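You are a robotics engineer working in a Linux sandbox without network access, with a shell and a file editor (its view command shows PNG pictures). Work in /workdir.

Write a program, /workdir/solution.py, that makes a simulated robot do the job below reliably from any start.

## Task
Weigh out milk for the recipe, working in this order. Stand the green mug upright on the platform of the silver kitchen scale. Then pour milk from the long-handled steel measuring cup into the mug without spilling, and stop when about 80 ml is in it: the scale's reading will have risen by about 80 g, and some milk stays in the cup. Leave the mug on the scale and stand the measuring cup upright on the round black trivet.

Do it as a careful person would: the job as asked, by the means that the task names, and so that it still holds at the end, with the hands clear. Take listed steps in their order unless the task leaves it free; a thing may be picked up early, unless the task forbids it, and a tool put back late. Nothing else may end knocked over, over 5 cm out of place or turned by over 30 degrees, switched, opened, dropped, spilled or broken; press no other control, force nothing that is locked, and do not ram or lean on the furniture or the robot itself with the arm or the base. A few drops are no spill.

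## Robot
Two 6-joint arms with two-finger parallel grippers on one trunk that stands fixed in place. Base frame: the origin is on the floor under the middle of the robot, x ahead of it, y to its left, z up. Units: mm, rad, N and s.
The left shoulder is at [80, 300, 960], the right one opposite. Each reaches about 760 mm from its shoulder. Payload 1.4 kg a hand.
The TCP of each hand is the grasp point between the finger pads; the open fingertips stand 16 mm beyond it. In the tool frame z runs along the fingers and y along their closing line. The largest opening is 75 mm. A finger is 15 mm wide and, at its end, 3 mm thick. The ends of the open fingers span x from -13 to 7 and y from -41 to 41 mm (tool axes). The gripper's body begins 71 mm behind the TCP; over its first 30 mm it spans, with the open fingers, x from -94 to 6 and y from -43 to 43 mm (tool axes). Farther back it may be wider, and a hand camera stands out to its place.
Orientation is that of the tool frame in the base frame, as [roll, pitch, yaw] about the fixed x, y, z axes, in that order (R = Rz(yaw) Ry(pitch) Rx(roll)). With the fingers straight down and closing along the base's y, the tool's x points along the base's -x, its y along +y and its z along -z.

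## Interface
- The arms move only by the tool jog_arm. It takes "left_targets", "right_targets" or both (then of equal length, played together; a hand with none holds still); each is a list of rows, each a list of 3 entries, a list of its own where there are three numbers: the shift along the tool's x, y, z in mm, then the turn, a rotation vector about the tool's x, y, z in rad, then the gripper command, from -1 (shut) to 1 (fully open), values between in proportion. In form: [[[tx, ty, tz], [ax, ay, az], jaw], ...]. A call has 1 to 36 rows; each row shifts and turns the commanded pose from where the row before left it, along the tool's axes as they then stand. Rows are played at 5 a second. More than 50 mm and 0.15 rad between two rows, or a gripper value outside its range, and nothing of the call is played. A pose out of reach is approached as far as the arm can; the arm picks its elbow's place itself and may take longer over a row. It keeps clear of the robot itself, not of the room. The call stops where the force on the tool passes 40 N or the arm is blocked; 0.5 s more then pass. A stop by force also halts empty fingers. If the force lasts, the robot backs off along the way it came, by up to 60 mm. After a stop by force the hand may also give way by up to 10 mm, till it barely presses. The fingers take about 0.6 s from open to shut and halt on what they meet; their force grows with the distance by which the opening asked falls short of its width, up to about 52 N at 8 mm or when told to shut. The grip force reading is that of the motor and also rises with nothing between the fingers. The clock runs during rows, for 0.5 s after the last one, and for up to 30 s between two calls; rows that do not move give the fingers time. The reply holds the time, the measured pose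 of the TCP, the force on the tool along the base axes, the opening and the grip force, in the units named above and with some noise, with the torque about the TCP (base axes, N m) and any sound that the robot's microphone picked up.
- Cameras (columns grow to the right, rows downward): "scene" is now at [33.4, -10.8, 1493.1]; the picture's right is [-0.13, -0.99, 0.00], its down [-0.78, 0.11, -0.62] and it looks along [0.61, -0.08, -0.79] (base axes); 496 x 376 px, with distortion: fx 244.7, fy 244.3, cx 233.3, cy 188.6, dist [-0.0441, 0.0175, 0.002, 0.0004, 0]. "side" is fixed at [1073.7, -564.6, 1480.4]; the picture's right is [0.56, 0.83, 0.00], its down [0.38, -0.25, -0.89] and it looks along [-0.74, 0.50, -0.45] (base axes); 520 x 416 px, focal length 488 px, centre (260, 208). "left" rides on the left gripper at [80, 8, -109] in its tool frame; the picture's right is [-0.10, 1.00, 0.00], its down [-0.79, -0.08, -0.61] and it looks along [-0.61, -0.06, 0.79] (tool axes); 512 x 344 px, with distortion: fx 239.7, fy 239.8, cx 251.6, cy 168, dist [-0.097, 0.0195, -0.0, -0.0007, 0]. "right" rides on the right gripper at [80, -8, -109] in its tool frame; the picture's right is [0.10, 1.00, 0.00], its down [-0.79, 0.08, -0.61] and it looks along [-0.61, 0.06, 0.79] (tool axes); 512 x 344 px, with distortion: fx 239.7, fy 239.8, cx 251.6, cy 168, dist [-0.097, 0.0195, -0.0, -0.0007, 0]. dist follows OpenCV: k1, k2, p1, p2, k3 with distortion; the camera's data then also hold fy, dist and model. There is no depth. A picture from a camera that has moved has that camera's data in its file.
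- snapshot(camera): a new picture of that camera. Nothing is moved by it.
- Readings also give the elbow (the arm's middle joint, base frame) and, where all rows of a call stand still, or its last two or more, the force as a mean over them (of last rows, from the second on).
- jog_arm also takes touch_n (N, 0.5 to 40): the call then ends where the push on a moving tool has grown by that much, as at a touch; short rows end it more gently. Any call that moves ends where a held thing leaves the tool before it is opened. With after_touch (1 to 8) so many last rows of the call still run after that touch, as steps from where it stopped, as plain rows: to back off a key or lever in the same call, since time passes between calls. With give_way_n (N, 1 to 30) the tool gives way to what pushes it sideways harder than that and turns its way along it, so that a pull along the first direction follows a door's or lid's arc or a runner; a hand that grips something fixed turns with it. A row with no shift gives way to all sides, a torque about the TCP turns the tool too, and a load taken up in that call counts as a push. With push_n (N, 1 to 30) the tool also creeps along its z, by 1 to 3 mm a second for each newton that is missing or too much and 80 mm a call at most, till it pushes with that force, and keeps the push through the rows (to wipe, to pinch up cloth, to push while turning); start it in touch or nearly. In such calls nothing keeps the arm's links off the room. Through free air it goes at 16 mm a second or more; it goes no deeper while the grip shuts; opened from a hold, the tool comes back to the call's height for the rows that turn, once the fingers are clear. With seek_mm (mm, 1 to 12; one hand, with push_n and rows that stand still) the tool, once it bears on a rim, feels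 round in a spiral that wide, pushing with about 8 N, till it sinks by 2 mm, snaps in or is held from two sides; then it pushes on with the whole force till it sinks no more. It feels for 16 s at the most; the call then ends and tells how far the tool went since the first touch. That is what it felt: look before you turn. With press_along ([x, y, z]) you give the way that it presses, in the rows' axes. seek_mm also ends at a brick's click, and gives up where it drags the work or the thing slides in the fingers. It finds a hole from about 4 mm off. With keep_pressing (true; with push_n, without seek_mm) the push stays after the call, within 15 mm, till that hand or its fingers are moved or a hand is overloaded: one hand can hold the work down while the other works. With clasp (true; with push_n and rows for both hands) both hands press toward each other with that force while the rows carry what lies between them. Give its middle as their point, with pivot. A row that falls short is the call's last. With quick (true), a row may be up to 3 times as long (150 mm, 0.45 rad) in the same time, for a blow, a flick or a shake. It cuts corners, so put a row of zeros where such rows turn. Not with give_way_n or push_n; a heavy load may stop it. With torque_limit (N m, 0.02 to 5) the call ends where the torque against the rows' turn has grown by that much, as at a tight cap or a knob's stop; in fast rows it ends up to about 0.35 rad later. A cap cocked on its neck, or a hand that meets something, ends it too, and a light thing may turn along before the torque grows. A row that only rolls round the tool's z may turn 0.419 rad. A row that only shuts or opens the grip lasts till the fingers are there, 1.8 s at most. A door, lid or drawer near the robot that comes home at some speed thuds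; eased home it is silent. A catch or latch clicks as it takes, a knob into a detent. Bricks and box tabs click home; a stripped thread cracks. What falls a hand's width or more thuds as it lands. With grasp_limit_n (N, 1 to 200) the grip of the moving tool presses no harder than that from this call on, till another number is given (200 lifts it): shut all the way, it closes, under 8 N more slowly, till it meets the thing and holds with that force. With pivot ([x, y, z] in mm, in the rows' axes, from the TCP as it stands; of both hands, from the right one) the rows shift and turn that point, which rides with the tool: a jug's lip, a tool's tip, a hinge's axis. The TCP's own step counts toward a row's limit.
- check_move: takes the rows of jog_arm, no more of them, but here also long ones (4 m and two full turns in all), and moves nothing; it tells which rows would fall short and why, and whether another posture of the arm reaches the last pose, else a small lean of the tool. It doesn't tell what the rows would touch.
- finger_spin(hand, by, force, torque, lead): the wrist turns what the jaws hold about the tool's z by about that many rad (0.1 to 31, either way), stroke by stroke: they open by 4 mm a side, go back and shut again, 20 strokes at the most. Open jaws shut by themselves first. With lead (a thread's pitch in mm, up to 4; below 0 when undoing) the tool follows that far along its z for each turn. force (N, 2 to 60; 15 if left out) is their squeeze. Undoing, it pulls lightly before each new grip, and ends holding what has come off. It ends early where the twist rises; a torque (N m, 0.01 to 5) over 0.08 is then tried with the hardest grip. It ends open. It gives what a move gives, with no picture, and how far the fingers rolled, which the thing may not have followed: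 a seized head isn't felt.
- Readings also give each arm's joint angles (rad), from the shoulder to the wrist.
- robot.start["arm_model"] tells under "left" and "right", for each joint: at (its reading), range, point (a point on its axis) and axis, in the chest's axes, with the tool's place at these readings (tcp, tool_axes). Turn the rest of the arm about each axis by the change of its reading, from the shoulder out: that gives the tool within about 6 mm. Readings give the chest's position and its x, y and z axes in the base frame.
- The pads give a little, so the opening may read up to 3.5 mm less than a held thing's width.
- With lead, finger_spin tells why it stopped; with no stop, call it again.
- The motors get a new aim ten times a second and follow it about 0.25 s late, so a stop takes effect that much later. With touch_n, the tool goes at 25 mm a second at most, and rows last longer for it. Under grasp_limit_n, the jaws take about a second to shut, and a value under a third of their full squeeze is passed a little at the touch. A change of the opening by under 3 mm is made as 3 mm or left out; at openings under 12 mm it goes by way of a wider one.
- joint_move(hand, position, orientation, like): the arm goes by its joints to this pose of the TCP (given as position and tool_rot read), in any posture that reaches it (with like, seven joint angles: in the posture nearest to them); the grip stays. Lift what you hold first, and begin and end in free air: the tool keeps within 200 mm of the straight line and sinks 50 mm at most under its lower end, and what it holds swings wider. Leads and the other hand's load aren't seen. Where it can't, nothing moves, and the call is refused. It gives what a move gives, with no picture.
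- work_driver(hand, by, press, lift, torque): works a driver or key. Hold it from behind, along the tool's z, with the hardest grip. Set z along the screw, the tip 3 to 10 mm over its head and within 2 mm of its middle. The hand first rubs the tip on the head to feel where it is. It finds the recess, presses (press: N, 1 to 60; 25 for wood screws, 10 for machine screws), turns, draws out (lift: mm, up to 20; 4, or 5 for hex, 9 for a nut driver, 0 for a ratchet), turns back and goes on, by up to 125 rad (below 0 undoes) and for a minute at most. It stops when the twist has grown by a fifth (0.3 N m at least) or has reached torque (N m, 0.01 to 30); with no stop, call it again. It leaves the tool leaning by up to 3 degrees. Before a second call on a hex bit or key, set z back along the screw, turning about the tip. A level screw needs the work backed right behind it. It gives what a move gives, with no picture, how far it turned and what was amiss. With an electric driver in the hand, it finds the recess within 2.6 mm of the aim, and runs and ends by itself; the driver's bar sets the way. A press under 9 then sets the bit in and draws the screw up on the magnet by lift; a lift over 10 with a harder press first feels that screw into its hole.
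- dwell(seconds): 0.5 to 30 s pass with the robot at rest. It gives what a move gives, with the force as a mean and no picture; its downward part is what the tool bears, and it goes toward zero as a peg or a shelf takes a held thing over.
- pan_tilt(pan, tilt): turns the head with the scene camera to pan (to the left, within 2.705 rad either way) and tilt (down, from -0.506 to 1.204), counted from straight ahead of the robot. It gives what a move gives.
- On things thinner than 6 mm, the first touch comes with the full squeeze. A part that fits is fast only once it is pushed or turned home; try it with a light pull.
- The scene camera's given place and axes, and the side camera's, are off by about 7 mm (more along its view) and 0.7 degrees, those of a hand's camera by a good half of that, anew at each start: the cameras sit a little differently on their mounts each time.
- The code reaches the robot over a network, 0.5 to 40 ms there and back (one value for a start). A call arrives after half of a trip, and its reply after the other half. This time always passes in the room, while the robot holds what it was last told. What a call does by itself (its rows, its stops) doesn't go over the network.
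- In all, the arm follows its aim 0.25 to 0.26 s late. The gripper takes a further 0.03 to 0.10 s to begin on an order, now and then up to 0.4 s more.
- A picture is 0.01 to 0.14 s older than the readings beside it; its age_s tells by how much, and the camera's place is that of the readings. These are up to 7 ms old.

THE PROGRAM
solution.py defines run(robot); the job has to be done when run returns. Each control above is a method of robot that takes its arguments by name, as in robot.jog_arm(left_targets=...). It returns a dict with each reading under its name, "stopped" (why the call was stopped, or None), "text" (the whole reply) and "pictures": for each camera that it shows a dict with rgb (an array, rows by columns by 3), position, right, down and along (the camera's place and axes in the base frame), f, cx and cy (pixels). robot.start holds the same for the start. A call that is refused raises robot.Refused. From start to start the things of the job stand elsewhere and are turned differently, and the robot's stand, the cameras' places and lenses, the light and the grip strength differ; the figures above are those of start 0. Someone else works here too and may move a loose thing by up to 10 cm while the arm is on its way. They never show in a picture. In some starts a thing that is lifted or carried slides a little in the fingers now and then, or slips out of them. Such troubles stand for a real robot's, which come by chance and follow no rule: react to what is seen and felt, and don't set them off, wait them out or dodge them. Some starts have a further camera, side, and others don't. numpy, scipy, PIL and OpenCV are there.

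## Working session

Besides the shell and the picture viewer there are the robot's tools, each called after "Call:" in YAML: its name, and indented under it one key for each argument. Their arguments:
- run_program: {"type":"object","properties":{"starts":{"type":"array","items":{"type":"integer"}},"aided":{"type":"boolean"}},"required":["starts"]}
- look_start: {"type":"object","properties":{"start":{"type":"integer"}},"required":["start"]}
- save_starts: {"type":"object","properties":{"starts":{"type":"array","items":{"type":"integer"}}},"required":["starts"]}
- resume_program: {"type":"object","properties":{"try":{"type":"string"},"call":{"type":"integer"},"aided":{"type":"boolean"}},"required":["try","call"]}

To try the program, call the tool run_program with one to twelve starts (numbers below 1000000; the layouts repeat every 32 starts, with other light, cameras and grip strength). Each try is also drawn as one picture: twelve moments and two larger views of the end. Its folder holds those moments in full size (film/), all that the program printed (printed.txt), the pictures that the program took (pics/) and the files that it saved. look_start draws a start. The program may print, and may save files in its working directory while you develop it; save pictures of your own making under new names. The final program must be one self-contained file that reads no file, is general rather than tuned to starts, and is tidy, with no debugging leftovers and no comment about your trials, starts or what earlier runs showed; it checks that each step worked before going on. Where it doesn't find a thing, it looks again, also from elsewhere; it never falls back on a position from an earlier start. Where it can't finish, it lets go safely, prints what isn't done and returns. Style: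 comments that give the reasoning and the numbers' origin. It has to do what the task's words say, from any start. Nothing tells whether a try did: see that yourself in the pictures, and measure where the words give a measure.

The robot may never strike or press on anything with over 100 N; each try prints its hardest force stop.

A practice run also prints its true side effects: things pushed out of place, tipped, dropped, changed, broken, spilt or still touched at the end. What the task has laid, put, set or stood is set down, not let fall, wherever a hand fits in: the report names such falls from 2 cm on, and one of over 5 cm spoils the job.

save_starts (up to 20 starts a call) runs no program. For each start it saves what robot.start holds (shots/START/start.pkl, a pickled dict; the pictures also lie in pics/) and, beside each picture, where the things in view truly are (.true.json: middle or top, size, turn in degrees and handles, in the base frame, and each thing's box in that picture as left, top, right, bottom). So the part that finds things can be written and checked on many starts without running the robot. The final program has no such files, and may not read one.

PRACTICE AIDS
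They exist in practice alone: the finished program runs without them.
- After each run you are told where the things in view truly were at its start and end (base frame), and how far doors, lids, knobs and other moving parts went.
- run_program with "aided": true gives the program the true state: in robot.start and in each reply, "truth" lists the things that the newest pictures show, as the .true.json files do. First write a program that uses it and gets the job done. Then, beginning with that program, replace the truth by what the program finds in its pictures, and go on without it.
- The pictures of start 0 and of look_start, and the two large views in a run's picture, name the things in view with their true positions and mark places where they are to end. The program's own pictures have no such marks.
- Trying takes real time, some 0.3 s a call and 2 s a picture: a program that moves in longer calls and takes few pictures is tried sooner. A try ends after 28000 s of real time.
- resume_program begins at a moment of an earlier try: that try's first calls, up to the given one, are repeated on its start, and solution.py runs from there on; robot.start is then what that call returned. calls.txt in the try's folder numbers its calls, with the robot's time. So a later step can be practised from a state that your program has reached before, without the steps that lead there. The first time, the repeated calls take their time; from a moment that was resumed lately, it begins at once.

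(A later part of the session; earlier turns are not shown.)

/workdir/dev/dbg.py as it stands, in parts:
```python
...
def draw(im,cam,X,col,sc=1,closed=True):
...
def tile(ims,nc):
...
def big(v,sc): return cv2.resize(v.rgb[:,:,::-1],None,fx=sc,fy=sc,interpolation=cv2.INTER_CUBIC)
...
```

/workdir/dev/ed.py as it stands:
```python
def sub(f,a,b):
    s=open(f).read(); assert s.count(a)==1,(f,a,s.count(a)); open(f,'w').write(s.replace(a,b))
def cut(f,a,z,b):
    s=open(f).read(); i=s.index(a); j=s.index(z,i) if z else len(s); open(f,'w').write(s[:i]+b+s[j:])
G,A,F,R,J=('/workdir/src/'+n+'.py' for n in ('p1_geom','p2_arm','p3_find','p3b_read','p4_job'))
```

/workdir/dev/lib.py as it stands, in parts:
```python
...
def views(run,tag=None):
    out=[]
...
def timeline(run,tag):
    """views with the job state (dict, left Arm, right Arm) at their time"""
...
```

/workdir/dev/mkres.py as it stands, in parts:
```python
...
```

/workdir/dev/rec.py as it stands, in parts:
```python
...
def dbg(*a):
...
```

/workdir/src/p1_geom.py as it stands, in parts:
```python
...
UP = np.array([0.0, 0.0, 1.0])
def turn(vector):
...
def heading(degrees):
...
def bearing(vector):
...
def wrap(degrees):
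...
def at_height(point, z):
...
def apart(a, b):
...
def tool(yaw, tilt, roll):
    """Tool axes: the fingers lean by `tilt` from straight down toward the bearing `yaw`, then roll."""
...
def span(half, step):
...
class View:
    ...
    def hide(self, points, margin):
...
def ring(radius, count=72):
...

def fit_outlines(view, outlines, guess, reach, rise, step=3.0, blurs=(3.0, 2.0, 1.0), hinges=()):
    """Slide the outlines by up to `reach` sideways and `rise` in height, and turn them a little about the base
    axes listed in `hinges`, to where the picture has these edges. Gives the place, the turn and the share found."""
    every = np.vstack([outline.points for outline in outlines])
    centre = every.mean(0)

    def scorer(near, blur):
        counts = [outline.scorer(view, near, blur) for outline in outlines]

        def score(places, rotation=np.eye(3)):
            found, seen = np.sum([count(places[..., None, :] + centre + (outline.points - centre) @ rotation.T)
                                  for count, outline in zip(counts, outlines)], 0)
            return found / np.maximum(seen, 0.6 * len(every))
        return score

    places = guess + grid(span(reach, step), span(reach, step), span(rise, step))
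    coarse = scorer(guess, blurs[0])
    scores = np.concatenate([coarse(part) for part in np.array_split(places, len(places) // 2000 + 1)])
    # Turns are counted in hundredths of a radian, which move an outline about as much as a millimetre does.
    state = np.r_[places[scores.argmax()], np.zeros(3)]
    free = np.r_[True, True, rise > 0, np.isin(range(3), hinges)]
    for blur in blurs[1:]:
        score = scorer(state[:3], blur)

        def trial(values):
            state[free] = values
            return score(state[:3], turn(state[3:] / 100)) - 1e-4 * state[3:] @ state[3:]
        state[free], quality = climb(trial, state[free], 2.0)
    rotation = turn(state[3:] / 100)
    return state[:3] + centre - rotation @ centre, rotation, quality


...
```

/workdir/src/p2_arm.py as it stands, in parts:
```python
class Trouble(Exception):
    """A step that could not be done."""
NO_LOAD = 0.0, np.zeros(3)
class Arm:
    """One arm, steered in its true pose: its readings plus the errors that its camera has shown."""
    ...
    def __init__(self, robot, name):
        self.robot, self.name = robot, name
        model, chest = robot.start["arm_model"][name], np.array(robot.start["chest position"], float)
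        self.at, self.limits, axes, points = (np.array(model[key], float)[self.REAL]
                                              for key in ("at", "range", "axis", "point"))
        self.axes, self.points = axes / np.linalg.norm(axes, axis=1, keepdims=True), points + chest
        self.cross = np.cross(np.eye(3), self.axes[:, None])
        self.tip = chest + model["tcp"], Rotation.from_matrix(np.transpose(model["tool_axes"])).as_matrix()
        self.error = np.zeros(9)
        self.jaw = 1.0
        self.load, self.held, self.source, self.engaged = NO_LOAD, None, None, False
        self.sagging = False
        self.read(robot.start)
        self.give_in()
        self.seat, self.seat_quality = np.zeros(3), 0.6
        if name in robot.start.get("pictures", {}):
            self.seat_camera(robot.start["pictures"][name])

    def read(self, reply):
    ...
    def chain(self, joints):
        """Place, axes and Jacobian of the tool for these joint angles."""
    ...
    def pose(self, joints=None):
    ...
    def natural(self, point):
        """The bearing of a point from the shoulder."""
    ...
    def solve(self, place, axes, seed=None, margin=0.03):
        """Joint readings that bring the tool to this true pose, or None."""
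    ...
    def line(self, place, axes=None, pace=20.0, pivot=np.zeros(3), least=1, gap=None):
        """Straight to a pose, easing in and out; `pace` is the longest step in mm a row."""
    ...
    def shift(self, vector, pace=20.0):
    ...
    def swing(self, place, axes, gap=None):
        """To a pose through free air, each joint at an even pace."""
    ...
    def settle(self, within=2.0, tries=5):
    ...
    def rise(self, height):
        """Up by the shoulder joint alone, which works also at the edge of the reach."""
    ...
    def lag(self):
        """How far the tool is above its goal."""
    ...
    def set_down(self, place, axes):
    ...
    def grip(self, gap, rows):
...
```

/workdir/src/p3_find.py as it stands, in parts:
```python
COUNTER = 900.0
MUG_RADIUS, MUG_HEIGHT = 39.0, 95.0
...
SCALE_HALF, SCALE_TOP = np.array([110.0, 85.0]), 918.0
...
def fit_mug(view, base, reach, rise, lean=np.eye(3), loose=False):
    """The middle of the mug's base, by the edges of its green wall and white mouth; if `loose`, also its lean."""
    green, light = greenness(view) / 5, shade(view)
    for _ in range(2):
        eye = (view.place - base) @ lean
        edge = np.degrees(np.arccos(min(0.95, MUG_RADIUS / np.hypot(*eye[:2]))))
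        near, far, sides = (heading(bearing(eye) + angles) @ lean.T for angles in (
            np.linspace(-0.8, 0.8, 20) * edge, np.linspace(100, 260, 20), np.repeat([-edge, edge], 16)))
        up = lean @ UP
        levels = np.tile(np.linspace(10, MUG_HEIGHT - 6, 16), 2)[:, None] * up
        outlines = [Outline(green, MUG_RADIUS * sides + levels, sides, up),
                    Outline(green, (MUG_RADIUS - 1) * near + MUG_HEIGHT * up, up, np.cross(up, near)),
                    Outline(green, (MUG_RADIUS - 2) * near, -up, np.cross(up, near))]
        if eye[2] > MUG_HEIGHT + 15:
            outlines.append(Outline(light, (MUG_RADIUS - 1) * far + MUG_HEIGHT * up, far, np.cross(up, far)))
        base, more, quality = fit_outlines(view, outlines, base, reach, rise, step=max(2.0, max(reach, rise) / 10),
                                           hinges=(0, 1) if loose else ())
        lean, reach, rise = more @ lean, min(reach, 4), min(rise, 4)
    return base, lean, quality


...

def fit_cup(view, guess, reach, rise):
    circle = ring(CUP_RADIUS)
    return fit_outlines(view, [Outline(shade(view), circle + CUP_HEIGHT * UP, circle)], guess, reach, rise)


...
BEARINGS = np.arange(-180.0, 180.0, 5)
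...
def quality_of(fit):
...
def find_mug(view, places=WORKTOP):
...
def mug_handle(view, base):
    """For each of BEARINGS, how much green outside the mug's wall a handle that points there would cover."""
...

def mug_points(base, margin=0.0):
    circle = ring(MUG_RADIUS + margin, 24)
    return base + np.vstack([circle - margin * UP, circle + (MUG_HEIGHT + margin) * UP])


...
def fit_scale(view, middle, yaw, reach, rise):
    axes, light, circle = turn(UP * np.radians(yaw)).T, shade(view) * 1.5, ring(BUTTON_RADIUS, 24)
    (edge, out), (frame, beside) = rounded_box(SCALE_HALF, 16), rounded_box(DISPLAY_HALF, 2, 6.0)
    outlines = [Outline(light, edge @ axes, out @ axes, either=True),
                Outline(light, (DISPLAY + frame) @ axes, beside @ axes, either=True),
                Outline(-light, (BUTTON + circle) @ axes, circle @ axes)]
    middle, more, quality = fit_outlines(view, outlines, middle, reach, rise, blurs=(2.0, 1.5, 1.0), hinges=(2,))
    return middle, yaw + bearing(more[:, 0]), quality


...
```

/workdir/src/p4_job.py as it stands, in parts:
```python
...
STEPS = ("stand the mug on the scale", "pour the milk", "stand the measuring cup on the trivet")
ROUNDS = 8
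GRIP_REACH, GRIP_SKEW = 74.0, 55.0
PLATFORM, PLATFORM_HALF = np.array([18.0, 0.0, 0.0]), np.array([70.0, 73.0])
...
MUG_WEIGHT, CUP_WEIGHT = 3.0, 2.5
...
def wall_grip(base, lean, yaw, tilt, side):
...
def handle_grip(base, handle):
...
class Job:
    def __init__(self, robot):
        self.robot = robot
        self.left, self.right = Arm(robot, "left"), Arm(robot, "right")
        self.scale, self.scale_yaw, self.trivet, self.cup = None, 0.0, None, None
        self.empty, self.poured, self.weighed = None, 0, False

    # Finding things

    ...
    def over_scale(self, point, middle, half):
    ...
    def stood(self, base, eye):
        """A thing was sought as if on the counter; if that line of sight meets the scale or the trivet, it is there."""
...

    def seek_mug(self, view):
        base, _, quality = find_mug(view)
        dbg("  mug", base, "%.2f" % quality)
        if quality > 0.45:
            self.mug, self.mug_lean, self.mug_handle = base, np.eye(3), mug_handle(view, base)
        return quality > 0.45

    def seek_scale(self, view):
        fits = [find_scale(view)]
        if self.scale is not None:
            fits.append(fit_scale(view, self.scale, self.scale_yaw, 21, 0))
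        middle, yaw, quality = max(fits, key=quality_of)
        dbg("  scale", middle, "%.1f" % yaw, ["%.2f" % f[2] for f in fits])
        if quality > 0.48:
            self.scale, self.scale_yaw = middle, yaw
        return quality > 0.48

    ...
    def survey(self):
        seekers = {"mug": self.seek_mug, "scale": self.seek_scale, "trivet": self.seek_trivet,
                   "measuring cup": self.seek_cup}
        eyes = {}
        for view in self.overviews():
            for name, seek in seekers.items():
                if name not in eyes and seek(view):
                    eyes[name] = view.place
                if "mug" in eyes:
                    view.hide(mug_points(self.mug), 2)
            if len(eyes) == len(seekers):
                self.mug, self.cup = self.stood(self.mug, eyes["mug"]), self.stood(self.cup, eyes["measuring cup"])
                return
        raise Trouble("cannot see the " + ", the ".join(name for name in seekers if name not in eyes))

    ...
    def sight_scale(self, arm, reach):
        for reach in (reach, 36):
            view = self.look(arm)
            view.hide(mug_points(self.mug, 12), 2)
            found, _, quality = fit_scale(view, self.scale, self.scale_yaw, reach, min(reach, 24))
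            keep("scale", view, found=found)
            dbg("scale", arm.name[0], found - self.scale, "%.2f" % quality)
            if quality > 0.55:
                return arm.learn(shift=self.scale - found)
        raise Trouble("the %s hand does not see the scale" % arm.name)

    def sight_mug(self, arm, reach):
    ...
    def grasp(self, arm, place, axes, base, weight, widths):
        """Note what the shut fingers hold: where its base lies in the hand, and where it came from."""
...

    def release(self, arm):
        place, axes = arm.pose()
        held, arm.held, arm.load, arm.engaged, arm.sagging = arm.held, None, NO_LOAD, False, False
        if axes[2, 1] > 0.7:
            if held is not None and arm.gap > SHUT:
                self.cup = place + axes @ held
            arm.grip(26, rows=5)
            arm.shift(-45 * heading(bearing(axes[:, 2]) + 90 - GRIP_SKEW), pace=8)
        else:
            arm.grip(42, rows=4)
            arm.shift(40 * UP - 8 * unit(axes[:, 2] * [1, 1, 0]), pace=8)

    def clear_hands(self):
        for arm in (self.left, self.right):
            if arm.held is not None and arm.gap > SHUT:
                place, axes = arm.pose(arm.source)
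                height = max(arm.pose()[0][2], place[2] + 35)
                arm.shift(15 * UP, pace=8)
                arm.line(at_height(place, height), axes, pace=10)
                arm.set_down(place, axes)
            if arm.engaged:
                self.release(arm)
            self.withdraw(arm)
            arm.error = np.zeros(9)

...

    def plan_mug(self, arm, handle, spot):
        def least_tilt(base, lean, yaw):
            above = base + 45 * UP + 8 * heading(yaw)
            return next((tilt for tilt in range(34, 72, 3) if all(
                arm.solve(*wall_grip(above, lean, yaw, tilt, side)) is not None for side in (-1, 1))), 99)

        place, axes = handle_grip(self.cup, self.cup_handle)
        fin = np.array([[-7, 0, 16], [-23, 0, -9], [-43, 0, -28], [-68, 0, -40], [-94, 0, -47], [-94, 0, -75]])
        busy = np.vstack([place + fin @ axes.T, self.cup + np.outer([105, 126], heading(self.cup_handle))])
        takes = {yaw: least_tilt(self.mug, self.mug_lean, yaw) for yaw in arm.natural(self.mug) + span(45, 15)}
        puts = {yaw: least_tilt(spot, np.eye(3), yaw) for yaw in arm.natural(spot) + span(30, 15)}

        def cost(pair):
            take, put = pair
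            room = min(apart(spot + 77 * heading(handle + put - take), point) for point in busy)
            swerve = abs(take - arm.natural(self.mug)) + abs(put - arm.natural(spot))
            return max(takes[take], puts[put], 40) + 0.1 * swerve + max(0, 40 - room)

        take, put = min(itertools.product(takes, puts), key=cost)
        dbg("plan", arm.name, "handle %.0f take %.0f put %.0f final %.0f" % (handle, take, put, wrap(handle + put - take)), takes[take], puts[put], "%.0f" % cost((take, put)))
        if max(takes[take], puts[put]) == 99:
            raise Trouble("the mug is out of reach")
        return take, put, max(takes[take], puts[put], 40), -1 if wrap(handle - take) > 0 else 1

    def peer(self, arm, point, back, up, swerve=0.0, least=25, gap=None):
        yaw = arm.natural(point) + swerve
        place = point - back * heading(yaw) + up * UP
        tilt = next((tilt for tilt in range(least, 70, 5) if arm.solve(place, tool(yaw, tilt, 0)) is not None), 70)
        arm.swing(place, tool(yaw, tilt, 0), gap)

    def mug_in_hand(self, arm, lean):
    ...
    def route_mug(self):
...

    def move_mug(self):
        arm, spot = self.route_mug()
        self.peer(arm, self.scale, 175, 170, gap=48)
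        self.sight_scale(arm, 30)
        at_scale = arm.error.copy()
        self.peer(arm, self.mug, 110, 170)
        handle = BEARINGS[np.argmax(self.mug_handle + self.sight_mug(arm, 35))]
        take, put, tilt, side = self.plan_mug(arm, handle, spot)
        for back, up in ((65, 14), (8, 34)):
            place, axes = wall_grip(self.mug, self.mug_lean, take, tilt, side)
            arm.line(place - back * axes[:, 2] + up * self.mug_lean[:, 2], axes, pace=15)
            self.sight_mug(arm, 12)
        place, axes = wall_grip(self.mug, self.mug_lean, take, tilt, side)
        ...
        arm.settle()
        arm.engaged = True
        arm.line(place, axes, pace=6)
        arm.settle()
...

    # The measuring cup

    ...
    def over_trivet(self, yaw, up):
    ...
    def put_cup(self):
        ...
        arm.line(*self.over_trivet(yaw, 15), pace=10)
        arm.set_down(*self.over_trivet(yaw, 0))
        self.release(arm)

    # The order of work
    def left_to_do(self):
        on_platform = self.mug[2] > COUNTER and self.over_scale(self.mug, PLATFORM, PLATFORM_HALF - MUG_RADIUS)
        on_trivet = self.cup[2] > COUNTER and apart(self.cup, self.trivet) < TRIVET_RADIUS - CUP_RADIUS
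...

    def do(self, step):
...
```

View /workdir/dev/a.png

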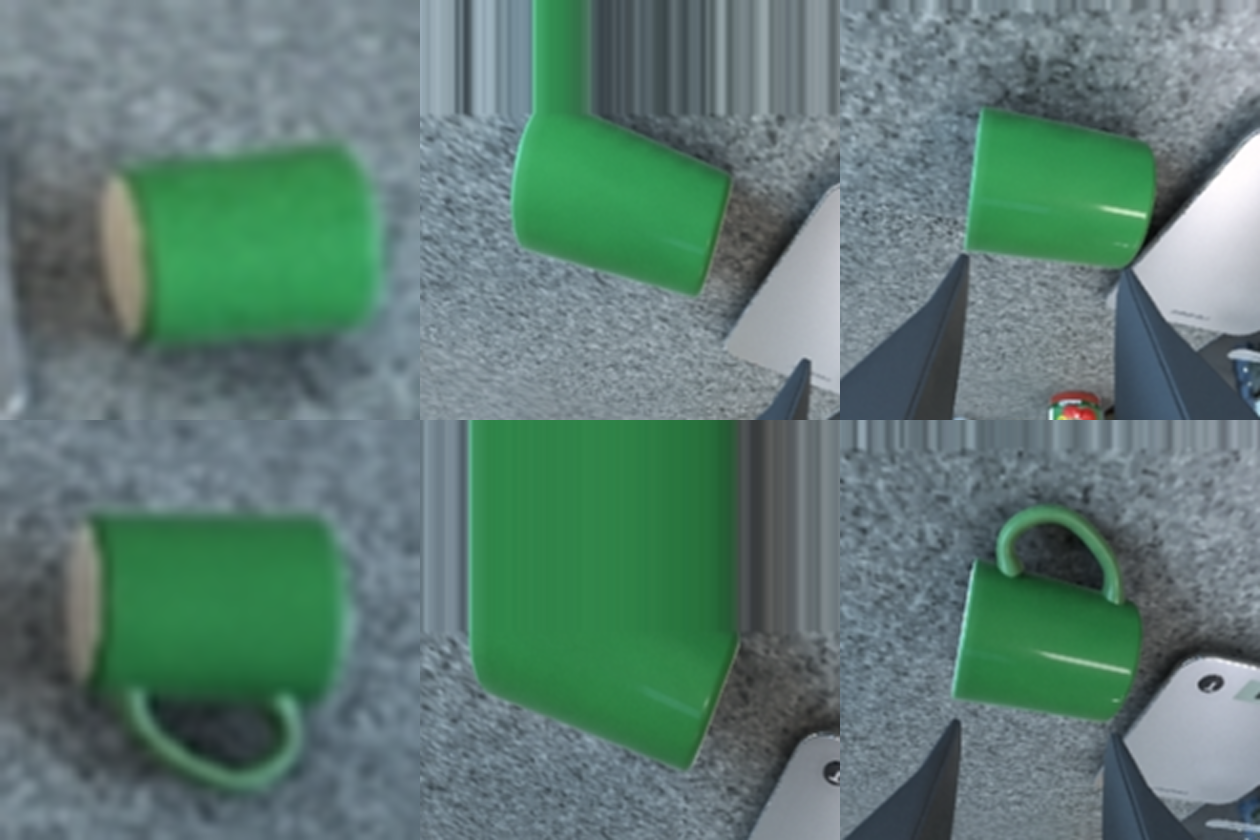

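```bash
cd /workdir && rm -rf src_bak3 && cp -r src src_bak3 && python3 - <<'E'
exec(open('/workdir/dev/ed.py').read())
# hinges as axis vectors
cut(G,"def fit_outlines(","    every = np.vstack",'''def fit_outlines(view, outlines, guess, reach, rise, step=3.0, blurs=(3.0, 2.0, 1.0), hinges=()):
    """Slide the outlines by up to `reach` sideways and `rise` in height, and turn them a little about the axes
    listed in `hinges`, to where the picture has these edges. Gives the place, the turn and the share found."""
''')
sub(G,"""    state = np.r_[places[scores.argmax()], np.zeros(3)]
    free = np.r_[True, True, rise > 0, np.isin(range(3), hinges)]
""","""    hinges = np.reshape(hinges, (-1, 3)) / 100
    state = np.r_[places[scores.argmax()], np.zeros(len(hinges))]
    free = (np.arange(len(state)) != 2) | (rise > 0)
""")
sub(G,"turn(state[3:] / 100)) - 1e-4","turn(state[3:] @ hinges)) - 1e-4")
sub(G,"rotation = turn(state[3:] / 100)","rotation = turn(state[3:] @ hinges)")
sub(F,"hinges=(2,))","hinges=[UP])")
sub(F,"hinges=(0, 1) if loose else ())","hinges=lean.T[:2] if loose else ())")
sub(F,"""def mug_points(base, margin=0.0):
    circle = ring(MUG_RADIUS + margin, 24)
    return base + np.vstack([circle - margin * UP, circle + (MUG_HEIGHT + margin) * UP])
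""","""def mug_points(base, margin=0.0, lean=np.eye(3)):
    circle = ring(MUG_RADIUS + margin, 24)
    return base + np.vstack([circle - margin * UP, circle + (MUG_HEIGHT + margin) * UP]) @ lean.T
""")
sub(F,"def fit_cup(",'''def lying(middle, mouth):
    """Base and lean of a mug that lies with its mouth toward this bearing."""
    return middle - MUG_HEIGHT / 2 * heading(mouth), turn(np.pi / 2 * heading(mouth + 90))


def fit_lying_mug(view, near):
    poses = (lying(at_height(near, COUNTER + MUG_RADIUS), mouth) for mouth in range(0, 360, 20))
    return max((fit_mug(view, base, 36, 0, lean, loose=True) for base, lean in poses), key=quality_of)


def fit_cup(''')
E
python3 - <<'E'
exec(open('/workdir/dev/lib.py').read())
import time
for run in ('028_start1','037_start51','037_start46','037_start53'):
    for v in views(run,'scene')[:3]:
        t=time.time(); b,_,q=find_mug(v); t1=time.time(); B,Ln,Q=fit_lying_mug(v,b)
        print(run,b,'%.2f'%q,'lying',B+47.5*Ln[:,2],Ln[:,2],'%.2f'%Q,'%.1f %.1f s'%(t1-t,time.time()-t1))
E
```

```text
028_start1 [ 463.57 -194.59  900.  ] 0.85 lying [ 463.75 -183.62  939.1 ] [-0.6  -0.79 -0.1 ] 0.44 0.2 3.0 s
028_start1 [ 553.16 -185.79  900.  ] 0.47 lying [ 531.96 -182.56  938.86] [ 0.   -0.99  0.11] 0.96 0.3 3.0 s
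028_start1 [ 554.55 -186.54  900.  ] 0.46 lying [ 533.12 -183.48  938.86] [ 0.   -0.99  0.11] 0.96 0.3 3.0 s
037_start51 [ 447.82 -188.61  900.  ] 0.79 lying [ 447.71 -175.55  939.1 ] [-0.56 -0.82 -0.09] 0.55 0.2 2.9 s
037_start51 [ 523.95 -232.91  900.  ] 0.44 lying [ 503.12 -229.8   938.94] [-0.08 -1.    0.05] 0.94 0.3 2.9 s
037_start51 [ 519.72 -230.49  900.  ] 0.38 lying [ 505.84 -225.22  938.96] [-0.06 -1.    0.03] 0.89 0.2 3.1 s
037_start46 [ 466.37 -247.65  900.  ] 0.80 lying [ 457.14 -220.91  940.3 ] [ 0.15 -0.91 -0.38] 0.53 0.2 3.0 s
037_start46 [657.17 -70.39 900.  ] 0.76 lying [633.76 -75.42 939.82] [ 0.46  0.83 -0.31] 0.79 0.2 3.1 s
037_start46 [657.85 -70.17 900.  ] 0.75 lying [633.85 -75.08 939.79] [ 0.47  0.83 -0.3 ] 0.79 0.2 3.0 s
037_start53 [ 524.62 -360.56  900.  ] 0.74 lying [ 504.17 -352.35  939.5 ] [ 0.83  0.48 -0.29] 0.60 0.2 2.8 s
037_start53 [ 608.37 -304.26  900.  ] 0.84 lying [ 595.89 -292.36  939.09] [ 0.72  0.69 -0.09] 0.66 0.2 2.8 s
037_start53 [622.33 -56.62 900.  ] 0.80 lying [600.7  -36.88 940.33] [ 0.32 -0.83 -0.46] 0.69 0.2 3.1 s
```

```bash
cd /workdir && python3 - <<'E'
exec(open('/workdir/dev/ed.py').read())
sub(J,"""        self.empty, self.poured, self.weighed = None, 0, False
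""","""        self.empty, self.poured, self.weighed = None, 0, False
        self.other_end = False
""")
cut(J,"    def seek_mug(","    def seek_scale(",'''    def seek_mug(self, view):
        fit = find_mug(view)
        dbg("  mug", fit[0], "%.2f" % fit[2])
        if quality_of(fit) < 0.65:
            fallen = fit_lying_mug(view, fit[0])
            dbg("  lying", fallen[0], 100 * fallen[1][:, 2], "%.2f" % fallen[2])
            if lies(fallen[1]) and quality_of(fallen) > max(0.7, quality_of(fit) + 0.2):
                fit = fallen
        if quality_of(fit) > 0.45:
            self.mug, self.mug_lean, self.mug_handle = fit[0], fit[1], mug_handle(view, fit[0])
        return quality_of(fit) > 0.45

''')
sub(J,"view.hide(mug_points(self.mug), 2)","view.hide(mug_points(self.mug, 0, self.mug_lean), 2)")
sub(J,"view.hide(mug_points(self.mug, 12), 2)","view.hide(mug_points(self.mug, 12, self.mug_lean), 2)")
sub(F,"def fit_lying_mug(",'''def lies(lean):
    return abs(lean[2, 2]) < 0.4


def fit_lying_mug(''')
cut(J,"    def release(","    def clear_hands(",'''    def release(self, arm):
        (gap, way_out), arm.way_out = arm.way_out, None
        arm.held, arm.load, arm.sagging = None, NO_LOAD, False
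        arm.grip(gap, rows=5)
        arm.shift(arm.pose(arm.goal)[1] @ way_out, pace=8)

''')
sub(J,"            if arm.engaged:\n","            if arm.way_out is not None:\n")
sub(A,"self.load, self.held, self.source, self.engaged = NO_LOAD, None, None, False","self.load, self.held, self.source, self.way_out = NO_LOAD, None, None, None")
cut(J,"    def plan_mug(","    def peer(",'''    def plan_mug(self, arm, spot, handles, takes):
        def within_reach(base, lean, yaws):
            return [(yaw, tilt) for yaw in yaws for tilt in range(40, 71, 3) if all(
                arm.solve(*wall_grip(base + 45 * UP + 8 * heading(yaw), lean, yaw, tilt, side)) is not None
                for side in (-1, 1))]

        place, axes = handle_grip(self.cup, self.cup_handle)
        fin = np.array([[-7, 0, 16], [-23, 0, -9], [-43, 0, -28], [-68, 0, -40], [-94, 0, -47], [-94, 0, -75]])
        busy = np.vstack([place + fin @ axes.T, self.cup + np.outer([105, 126], heading(self.cup_handle))])

        def cost(plan):
            take, put, tilt = plan
            room = min(apart(spot + 77 * heading(handle + put - take), point) for handle in handles for point in busy)
            fingers = bearing(self.mug_lean @ tool(take, tilt, 0)[:, 2])
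            swerve = abs(wrap(fingers - arm.natural(self.mug))) + abs(put - arm.natural(spot))
            return tilt + 0.1 * swerve + max(0, 40 - room)

        puts = within_reach(spot, np.eye(3), arm.natural(spot) + span(30, 15))
        plans = [(take, put, tilt) for take, tilt in within_reach(self.mug, self.mug_lean, takes)
                 for put, same in puts if same == tilt]
        if not plans:
            raise Trouble("the mug is out of reach")
        take, put, tilt = min(plans, key=cost)
        dbg("plan", arm.name, handles, "take %.0f put %.0f tilt %d cost %.0f" % (take, put, tilt, cost((take, put, tilt))))
        return take, put, tilt, -1 if wrap(handles[0] - take) > 0 else 1

''')
cut(J,"    def move_mug(","    # The measuring cup",'''    def choose_mouth(self):
        middle = self.mug + MUG_HEIGHT / 2 * self.mug_lean[:, 2]
        if (self.mug_lean[:, 2] @ (middle - self.scale) > 0) == self.other_end:
            self.mug, self.mug_lean = lying(middle, bearing(-self.mug_lean[:, 2]))
        self.other_end = not self.other_end

    def pinch_mug(self, arm, take, tilt, side):
        for back, up in ((65, 14), (8, 34)):
            place, axes = wall_grip(self.mug, self.mug_lean, take, tilt, side)
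            arm.line(place - back * axes[:, 2] + up * self.mug_lean[:, 2], axes, pace=15)
            self.sight_mug(arm, 12)
        place, axes = wall_grip(self.mug, self.mug_lean, take, tilt, side)
        outward = self.mug_lean @ (40 * UP - 7 * heading(take))
        arm.line(place + 0.75 * outward, axes, pace=6)
        arm.settle()
        arm.way_out = 42, axes.T @ outward
        arm.line(place, axes, pace=6)
        arm.settle()
        dbg("at mug", arm.pose()[0] - place)
        if arm.lag() > 8:
            raise Trouble("the fingers have met the mug's rim")
        arm.grip(0, rows=5)
        dbg("gap", arm.gap)
        self.grasp(arm, place, axes, self.mug, MUG_WEIGHT, (2.5, 18))
        return axes.T @ self.mug_lean

    def move_mug(self):
        fallen = lies(self.mug_lean)
        if fallen:
            self.choose_mouth()
        arm, spot = self.route_mug()
        self.peer(arm, self.scale, 175, 170, gap=48)
        self.sight_scale(arm, 30)
        at_scale = arm.error.copy()
        self.peer(arm, self.mug + MUG_HEIGHT / 2 * (self.mug_lean[:, 2] - UP), 110, 170)
        handle = BEARINGS[np.argmax(self.mug_handle + self.sight_mug(arm, 35))]
        if fallen:
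            down = bearing(self.mug_lean[:, 2])
            take, put, tilt, side = self.plan_mug(arm, spot, down + np.array([-65, 65]), down + np.array([-90, 90]))
            place, axes = wall_grip(self.mug, self.mug_lean, take, tilt, side)
            arm.swing(place - 65 * axes[:, 2] + 70 * UP, axes)
        else:
            take, put, tilt, side = self.plan_mug(arm, spot, [handle], arm.natural(self.mug) + span(45, 15))
        lean = self.pinch_mug(arm, take, tilt, side)
        middle = arm.held + MUG_HEIGHT / 2 * lean[:, 2]
        if fallen:
            arm.shift(50 * UP, pace=10)
        place, axes = arm.pose(arm.goal)
        above = at_height(place + axes @ middle, SCALE_TOP + 24 + MUG_HEIGHT / 2)
        axes = tool(put if fallen else take, tilt, 0)
        arm.line(above - axes @ middle, axes, pace=10, pivot=middle)
        self.mug_in_hand(arm, lean)
        self.other_end = False
        low = SCALE_TOP + 12 - (arm.pose()[0] + axes @ arm.held)[2]
        if low > 0:
            arm.rise(low + 6)
        arm.error = at_scale
        axes = tool(put, tilt, 0)
        arm.line(at_height(spot, SCALE_TOP + 22) - axes @ arm.held, axes, pace=15)
        self.mug_in_hand(arm, lean)
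        arm.line(spot + 18 * UP - axes @ arm.held, pace=8)
        arm.set_down(spot - axes @ arm.held, axes)
        self.release(arm)

''')
sub(J,"        arm.engaged = True\n","        arm.way_out = 26, -45 * axes.T @ heading(self.cup_handle + 90)\n")
sub(J,"""        arm.set_down(*self.over_trivet(yaw, 0))
""","""        arm.set_down(*self.over_trivet(yaw, 0))
        self.cup = self.trivet.copy()
""")
sub(J,"on_platform = self.mug[2] > COUNTER and self.over_scale(self.mug, PLATFORM, PLATFORM_HALF - MUG_RADIUS)","on_platform = not lies(self.mug_lean) and self.over_scale(self.mug, PLATFORM, PLATFORM_HALF - MUG_RADIUS)")
sub(J,"""                self.mug, self.cup = self.stood(self.mug, eyes["mug"]), self.stood(self.cup, eyes["measuring cup"])
""","""                self.cup = self.stood(self.cup, eyes["measuring cup"])
                if not lies(self.mug_lean):
                    self.mug = self.stood(self.mug, eyes["mug"])
""")
sub(J,"ROUNDS = 8","ROUNDS = 12")
E
cat > src/expG.py <<'E'
def main(job, robot):
    job.other_end = False
    for arm in (job.left, job.right): arm.way_out = None
    for k in range(3):
        try:
            job.clear_hands(); job.survey(); steps = job.left_to_do(); dbg('TODO', steps, robot.n)
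            if steps[0] != STEPS[0]: break
            job.do(steps[0])
        except Trouble as t: dbg('TROUBLE', t)
E
grep -n "release\|engaged" src/*job.py src/p2_arm.py | head; python3 dev/mkres.py 028_start1 27 src/expG.py
```

```text
src/p4_job.py:207:    def release(self, arm):
src/p4_job.py:222:                self.release(arm)
src/p4_job.py:342:        self.release(arm)
src/p4_job.py:540:        self.release(arm)
call 27 jog_arm 54.8
```

Call:
resume_program:
  try: "028_start1"
  call: 27
  aided: true

```text
start 1: the program ran to its end; ended at 123 s after 30 calls; force stops 0; side effects: mug tipped; picture: runs/038_start1/film.png
truly, at the start (base frame, mm): mug middle [483.0, -186.0, 947.0], turned 17.0 degrees; kitchen scale pan top [588.0, 0.0, 918.0], turned -90.0 degrees; measuring cup middle [659.0, 123.0, 926.0], turned -90.0 degrees; trivet top [449.0, 315.0, 918.0], turned -35.0 degrees; trivet middle [449.0, 315.0, 909.0], turned -35.0 degrees; top right drawer unit drawer middle [559.0, -150.0, 781.0], slid to 0.0 (shut 0.0, open 475.0); kitchen scale tare button middle [484.0, -55.0, 919.0], slid to -0.0 (shut 0.0, open 2.0); second right drawer unit drawer middle [559.0, -150.0, 637.0], slid to 0.0 (shut 0.0, open 475.0); right base cupboard door middle [359.0, 251.0, 511.0], turned to 0.0 degrees (shut 0.0, open 108.0); crumb tub middle [722.0, 425.0, 926.0], turned -73.0 degrees
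truly, at the end (base frame, mm): mug middle [552.0, -175.0, 931.0], turned 6.0 degrees; kitchen scale pan top [588.0, 0.0, 918.0], turned -90.0 degrees; measuring cup middle [659.0, 123.0, 926.0], turned -90.0 degrees; trivet top [449.0, 315.0, 918.0], turned -35.0 degrees; kitchen scale tare button middle [484.0, -55.0, 919.0], slid to -0.0 (shut 0.0, open 2.0); kitchen scale middle [570.0, 0.0, 909.0], turned -90.0 degrees; top right drawer unit drawer middle [559.0, -150.0, 781.0], slid to 0.0 (shut 0.0, open 475.0); trivet middle [449.0, 315.0, 909.0], turned -35.0 degrees; second right drawer unit drawer middle [559.0, -150.0, 637.0], slid to 0.0 (shut 0.0, open 475.0)
truly, parts that move: top right drawer unit drawer slides from 0 (shut) to 475 (open) mm: 0 at the start, 0 to 0 on the way, 0 at the end; kitchen scale tare button slides from 0 (shut) to 2 (open) mm: -0 at the start, -0 to -0 on the way, -0 at the end; second right drawer unit drawer slides from 0 (shut) to 475 (open) mm: 0 at the start, 0 to 0 on the way, 0 at the end; right base cupboard door turns from 0 (shut) to 108 (open) degrees: 0 at the start, 0 to 0 on the way, 0 at the end
```

```bash
cd /workdir && grep -v " sq\|^seat" runs/038_start1/dbg.txt | cut -c1-150
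```

```text
  mug [ 552.9 -186.4  900. ] 0.48
  lying [ 531.4 -134.9  933.8] [  0.2 -99.4  10.8] 0.96
  scale [565.2  -2.2 918. ] -0.4 ['0.70', '0.70']
  trivet near [445.9 312.3 900. ] 0.82
  cup [655.2 163.8 900. ] -90.0 0.91
TODO ['stand the mug on the scale', 'pour the milk', 'stand the measuring cup on the trivet'] 4
scale r [19.7  6.2  0.7] 0.87
mug r [-4.4  3.5  0.9] lean 89 0.96
TROUBLE the mug is out of reach
  mug [ 553.6 -187.4  900. ] 0.47
  lying [ 531.9 -136.2  933.1] [  0.2 -99.3  12.1] 0.97
  scale [565.   -2.9 918. ] -0.3 ['0.69', '0.69']
  trivet near [445.5 311.  900. ] 0.81
  cup [654.7 162.7 900. ] -90.0 0.91
TODO ['stand the mug on the scale', 'pour the milk', 'stand the measuring cup on the trivet'] 13
scale r [18.   8.  -2.3] 0.87
mug r [4.3 2.2 1.9] lean 92 0.96
plan right [ 29. 159.] take 4 put 29 tilt 52 cost 75
mug r [-3.1 14.1 -7.6] lean 90 0.12
TROUBLE the mug is not where it was
  mug [ 554.  -185.3  900. ] 0.46
  lying [ 532.2 -135.5  933.6] [ -0.  -99.4  11.1] 0.96
  scale [565.5  -2.4 918. ] -0.3 ['0.70', '0.70']
  trivet near [446.  311.7 900. ] 0.82
  cup [655.3 163.4 900. ] -90.0 0.90
TODO ['stand the mug on the scale', 'pour the milk', 'stand the measuring cup on the trivet'] 26
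scale r [17.5  7.4 -1.6] 0.87
mug r [-2.9  2.4  4.2] lean 88 0.96
TROUBLE the mug is out of reach
```

View /workdir/runs/038_start1/film.png

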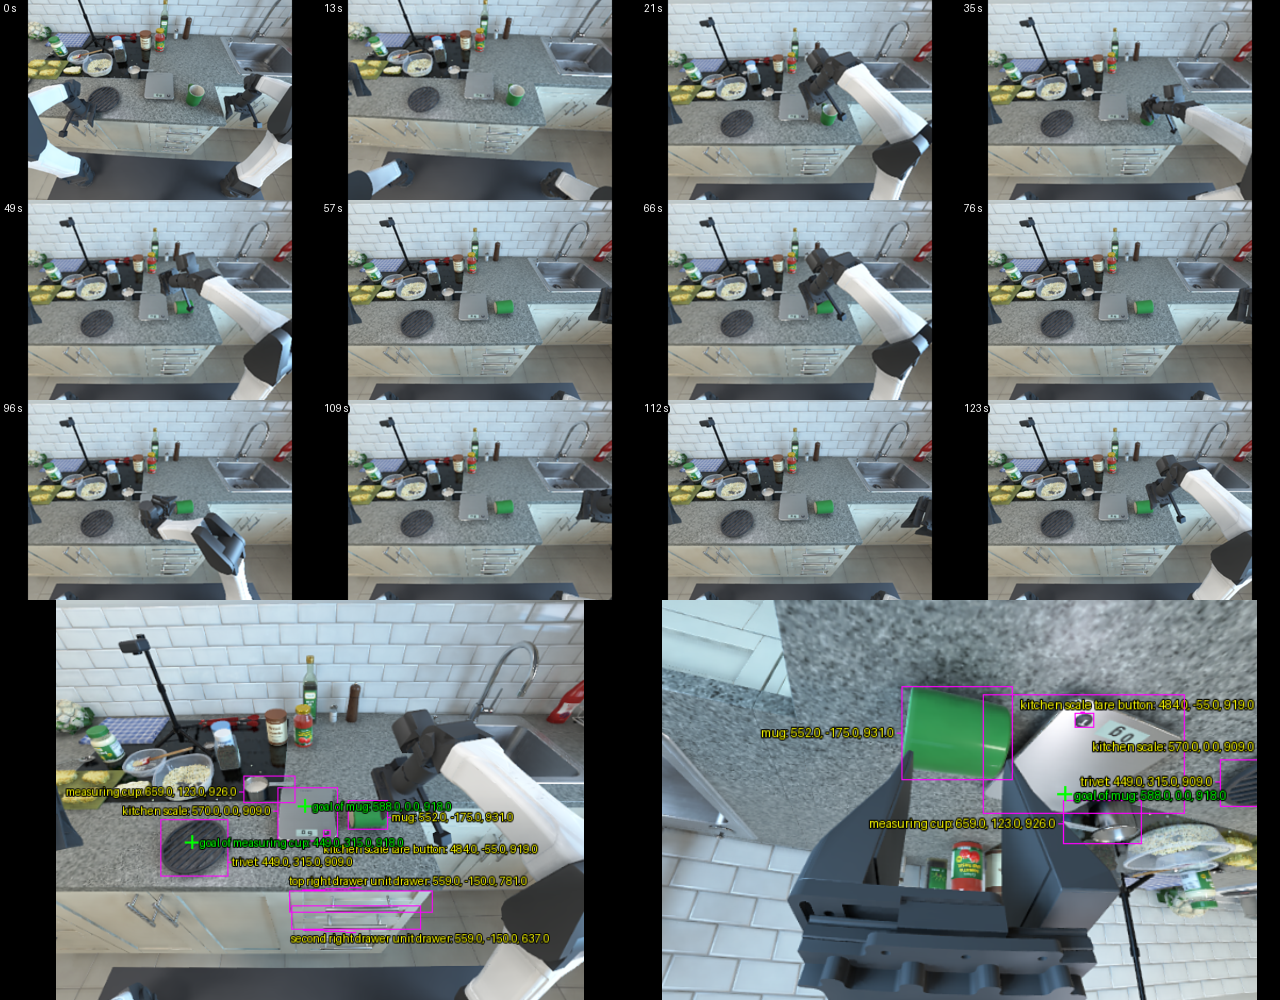

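```bash
cd /workdir && python3 - <<'E'
exec(open('/workdir/dev/lib.py').read()); exec(open('/workdir/src/p4_job.py').read())
class R: start=pickle.load(open('/workdir/shots/0/start.pkl','rb'))
arm=Arm(R,'right'); print(np.degrees(arm.limits).T)
for mid,mouth in (([532,-182,939.],-90),([500,-230,939.],-90),([600,-250,939.],-60),([450,-200,939.],-140)):
    b,L=lying(np.array(mid),mouth)
    for psi in (90,70,50,30):
        out=[]
        for tilt in (40,52,64):
            p,A=wall_grip(b,L,mouth+psi,tilt,1); q=arm.solve(p,A); out.append(None if q is None else np.int32(np.degrees(q)).tolist())
        print(mid,mouth,psi,out)
vs=views('038_start1','mug'); ims=[]
for v in vs[:3]:
    im=big(v,1.0); b,L=v.x['found'],v.x['lean']
    for h in (0,95): draw(im,v,b+(ring(39)+h*UP)@L.T,(0,0,255))
    ims.append(im)
cv2.imwrite('dev/a.png',tile(ims,3))
E
```

```text
[[-148.  -88.    2.  -88.    2. -118.]
 [ 173.  118.  175.   88.  178.  118.]]
[532, -182, 939.0] -90 90 [[-10, 36, 119, -65, 29, 89], [-8, 32, 127, -70, 43, 89], [-5, 29, 133, -73, 58, 89]]
[532, -182, 939.0] -90 70 [[-9, 31, 110, -27, 31, 83], [-8, 25, 118, -31, 44, 86], [-5, 20, 125, -35, 59, 87]]
[532, -182, 939.0] -90 50 [[-9, 34, 95, 8, 33, 79], [-7, 27, 102, 3, 46, 83], [-4, 22, 108, 1, 60, 86]]
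[532, -182, 939.0] -90 30 [[-8, 43, 74, 41, 36, 77], [-7, 36, 80, 37, 48, 81], [-4, 31, 85, 34, 61, 85]]
[500, -230, 939.0] -90 90 [[-17, 33, 124, -68, 22, 89], [-16, 29, 132, -72, 35, 89], [-14, 26, 139, -76, 49, 89]]
[500, -230, 939.0] -90 70 [[-17, 27, 114, -20, 24, 75], [-16, 21, 123, -28, 37, 80], [-13, 16, 130, -34, 51, 84]]
[500, -230, 939.0] -90 50 [[-16, 31, 98, 18, 29, 68], [-15, 23, 107, 9, 41, 75], [-12, 17, 113, 3, 54, 80]]
[500, -230, 939.0] -90 30 [[-15, 41, 78, 49, 34, 66], [-13, 33, 86, 41, 46, 73], [-11, 27, 91, 36, 58, 78]]
[600, -250, 939.0] -60 90 [None, [-15, 63, 64, -38, 6, 90], [-15, 56, 78, -45, 18, 89]]
[600, -250, 939.0] -60 70 [None, None, [-14, 57, 55, 22, 25, 56]]
[600, -250, 939.0] -60 50 [None, None, None]
[600, -250, 939.0] -60 30 [None, None, None]
[450, -200, 939.0] -140 90 [None, None, None]
[450, -200, 939.0] -140 70 [[5, -4, 164, -57, 93, 106], [14, -8, 163, -47, 113, 109], [21, -9, 158, -34, 131, 115]]
[450, -200, 939.0] -140 50 [None, None, None]
[450, -200, 939.0] -140 30 [None, None, None]
```

View /workdir/dev/a.png

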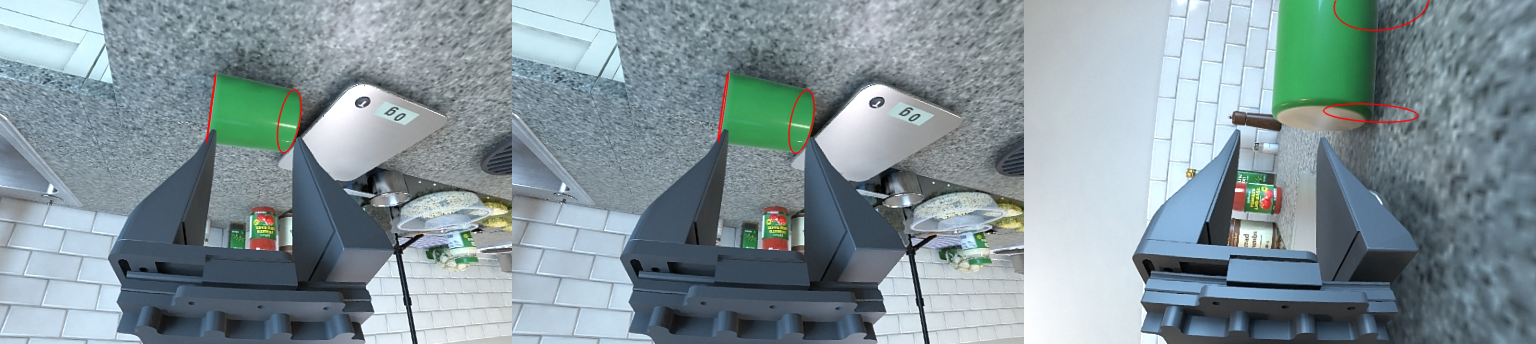

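```bash
cd /workdir && grep -n "sq\|^mug\|^scale\|slack" runs/038_start1/dbg.txt | head -12; python3 - <<'E'
exec(open('/workdir/dev/lib.py').read()); exec(open('/workdir/src/p4_job.py').read())
vs=timeline('038_start1','mug')
for v in vs[:3]:
    arm=v.R; b,L=v.x['found'],v.x['lean']; print(np.degrees(arm.error[:6]),arm.error[6:],'pose',arm.pose()[0],'goal',arm.pose(arm.goal)[0],'read',arm.chain(arm.joints)[0],np.degrees(arm.joints),'mug',v.job['mug'],v.job['mug_lean'].round(2).tolist())
    d=bearing(L[:,2])
    for side in (1,-1):
        out=[]
        for tilt in (40,52,64):
            p,A=wall_grip(b+45*UP,L,d+90,tilt,side); q=arm.solve(p,A); out.append(None if q is None else np.int32(np.degrees(q)).tolist())
        print(side,out)
E
```

```text
7: sq r [ 2.2 -2.1 -0.2] 0.25 141
8:scale r [19.7  6.2  0.7] 0.87
9: sq r [0.4 0.3 0.3] 0.14 192
10:mug r [-4.4  3.5  0.9] lean 89 0.96
18: sq r [ 2.2 -1.7 -0.1] 0.16 131
19:scale r [18.   8.  -2.3] 0.87
20: sq r [ 0.2 -0.   0.2] 0.15 193
21:mug r [4.3 2.2 1.9] lean 92 0.96
23: sq r [-0.9 -2.2 -0.7] 0.48 139
24:mug r [-3.1 14.1 -7.6] lean 90 0.12
32: sq r [ 2.3 -1.7 -0.2] 0.19 143
33:scale r [17.5  7.4 -1.6] 0.87
[ 0.32 -1.53 -0.72 -0.67 -0.5   0.76] [-12.6   -4.66  -6.4 ] pose [ 425.47 -209.54 1059.3 ] goal [ 424.79 -208.81 1061.37] read [ 437.03 -209.44 1051.53] [13.92 17.48 68.01 72.59 90.81 -0.57] mug [ 531.43 -134.91  933.76] [[0.99, -0.16, 0.0], [0.02, 0.11, -0.99], [0.16, 0.98, 0.11]]
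1 [[-9, 40, 111, -78, 26, 94], [-8, 36, 120, -81, 39, 92], [-5, 34, 127, -84, 53, 90]]
-1 [[-9, 53, 106, -85, 26, 94], None, None]
[ 0.15 -1.53 -0.79 -0.23 -0.89  0.65] [-10.91  -5.07  -4.3 ] pose [ 427.88 -210.59 1059.63] goal [ 425.2  -209.73 1061.36] read [ 439.26 -209.64 1049.82] [13.98 17.42 68.58 71.68 91.21 -0.52] mug [ 532.1  -230.84  938.86] [[1.0, 0.0, -0.0], [0.0, 0.0, 1.0], [0.0, -1.0, -0.0]]
1 [None, None, None]
-1 [None, None, None]
[ 0.2  -1.54 -0.82 -0.28 -1.11  0.55] [-10.91  -5.07  -4.3 ] pose [482.9  -95.17 977.07] goal [482.31 -92.85 972.38] read [490.51 -95.29 967.19] [ 46.41  44.12 100.61 -42.11 172.17 -83.08] mug [ 536.42 -228.59  940.76] [[1.0, 0.0, -0.07], [0.07, -0.04, 1.0], [0.0, -1.0, -0.04]]
1 [None, None, None]
-1 [None, None, None]
```

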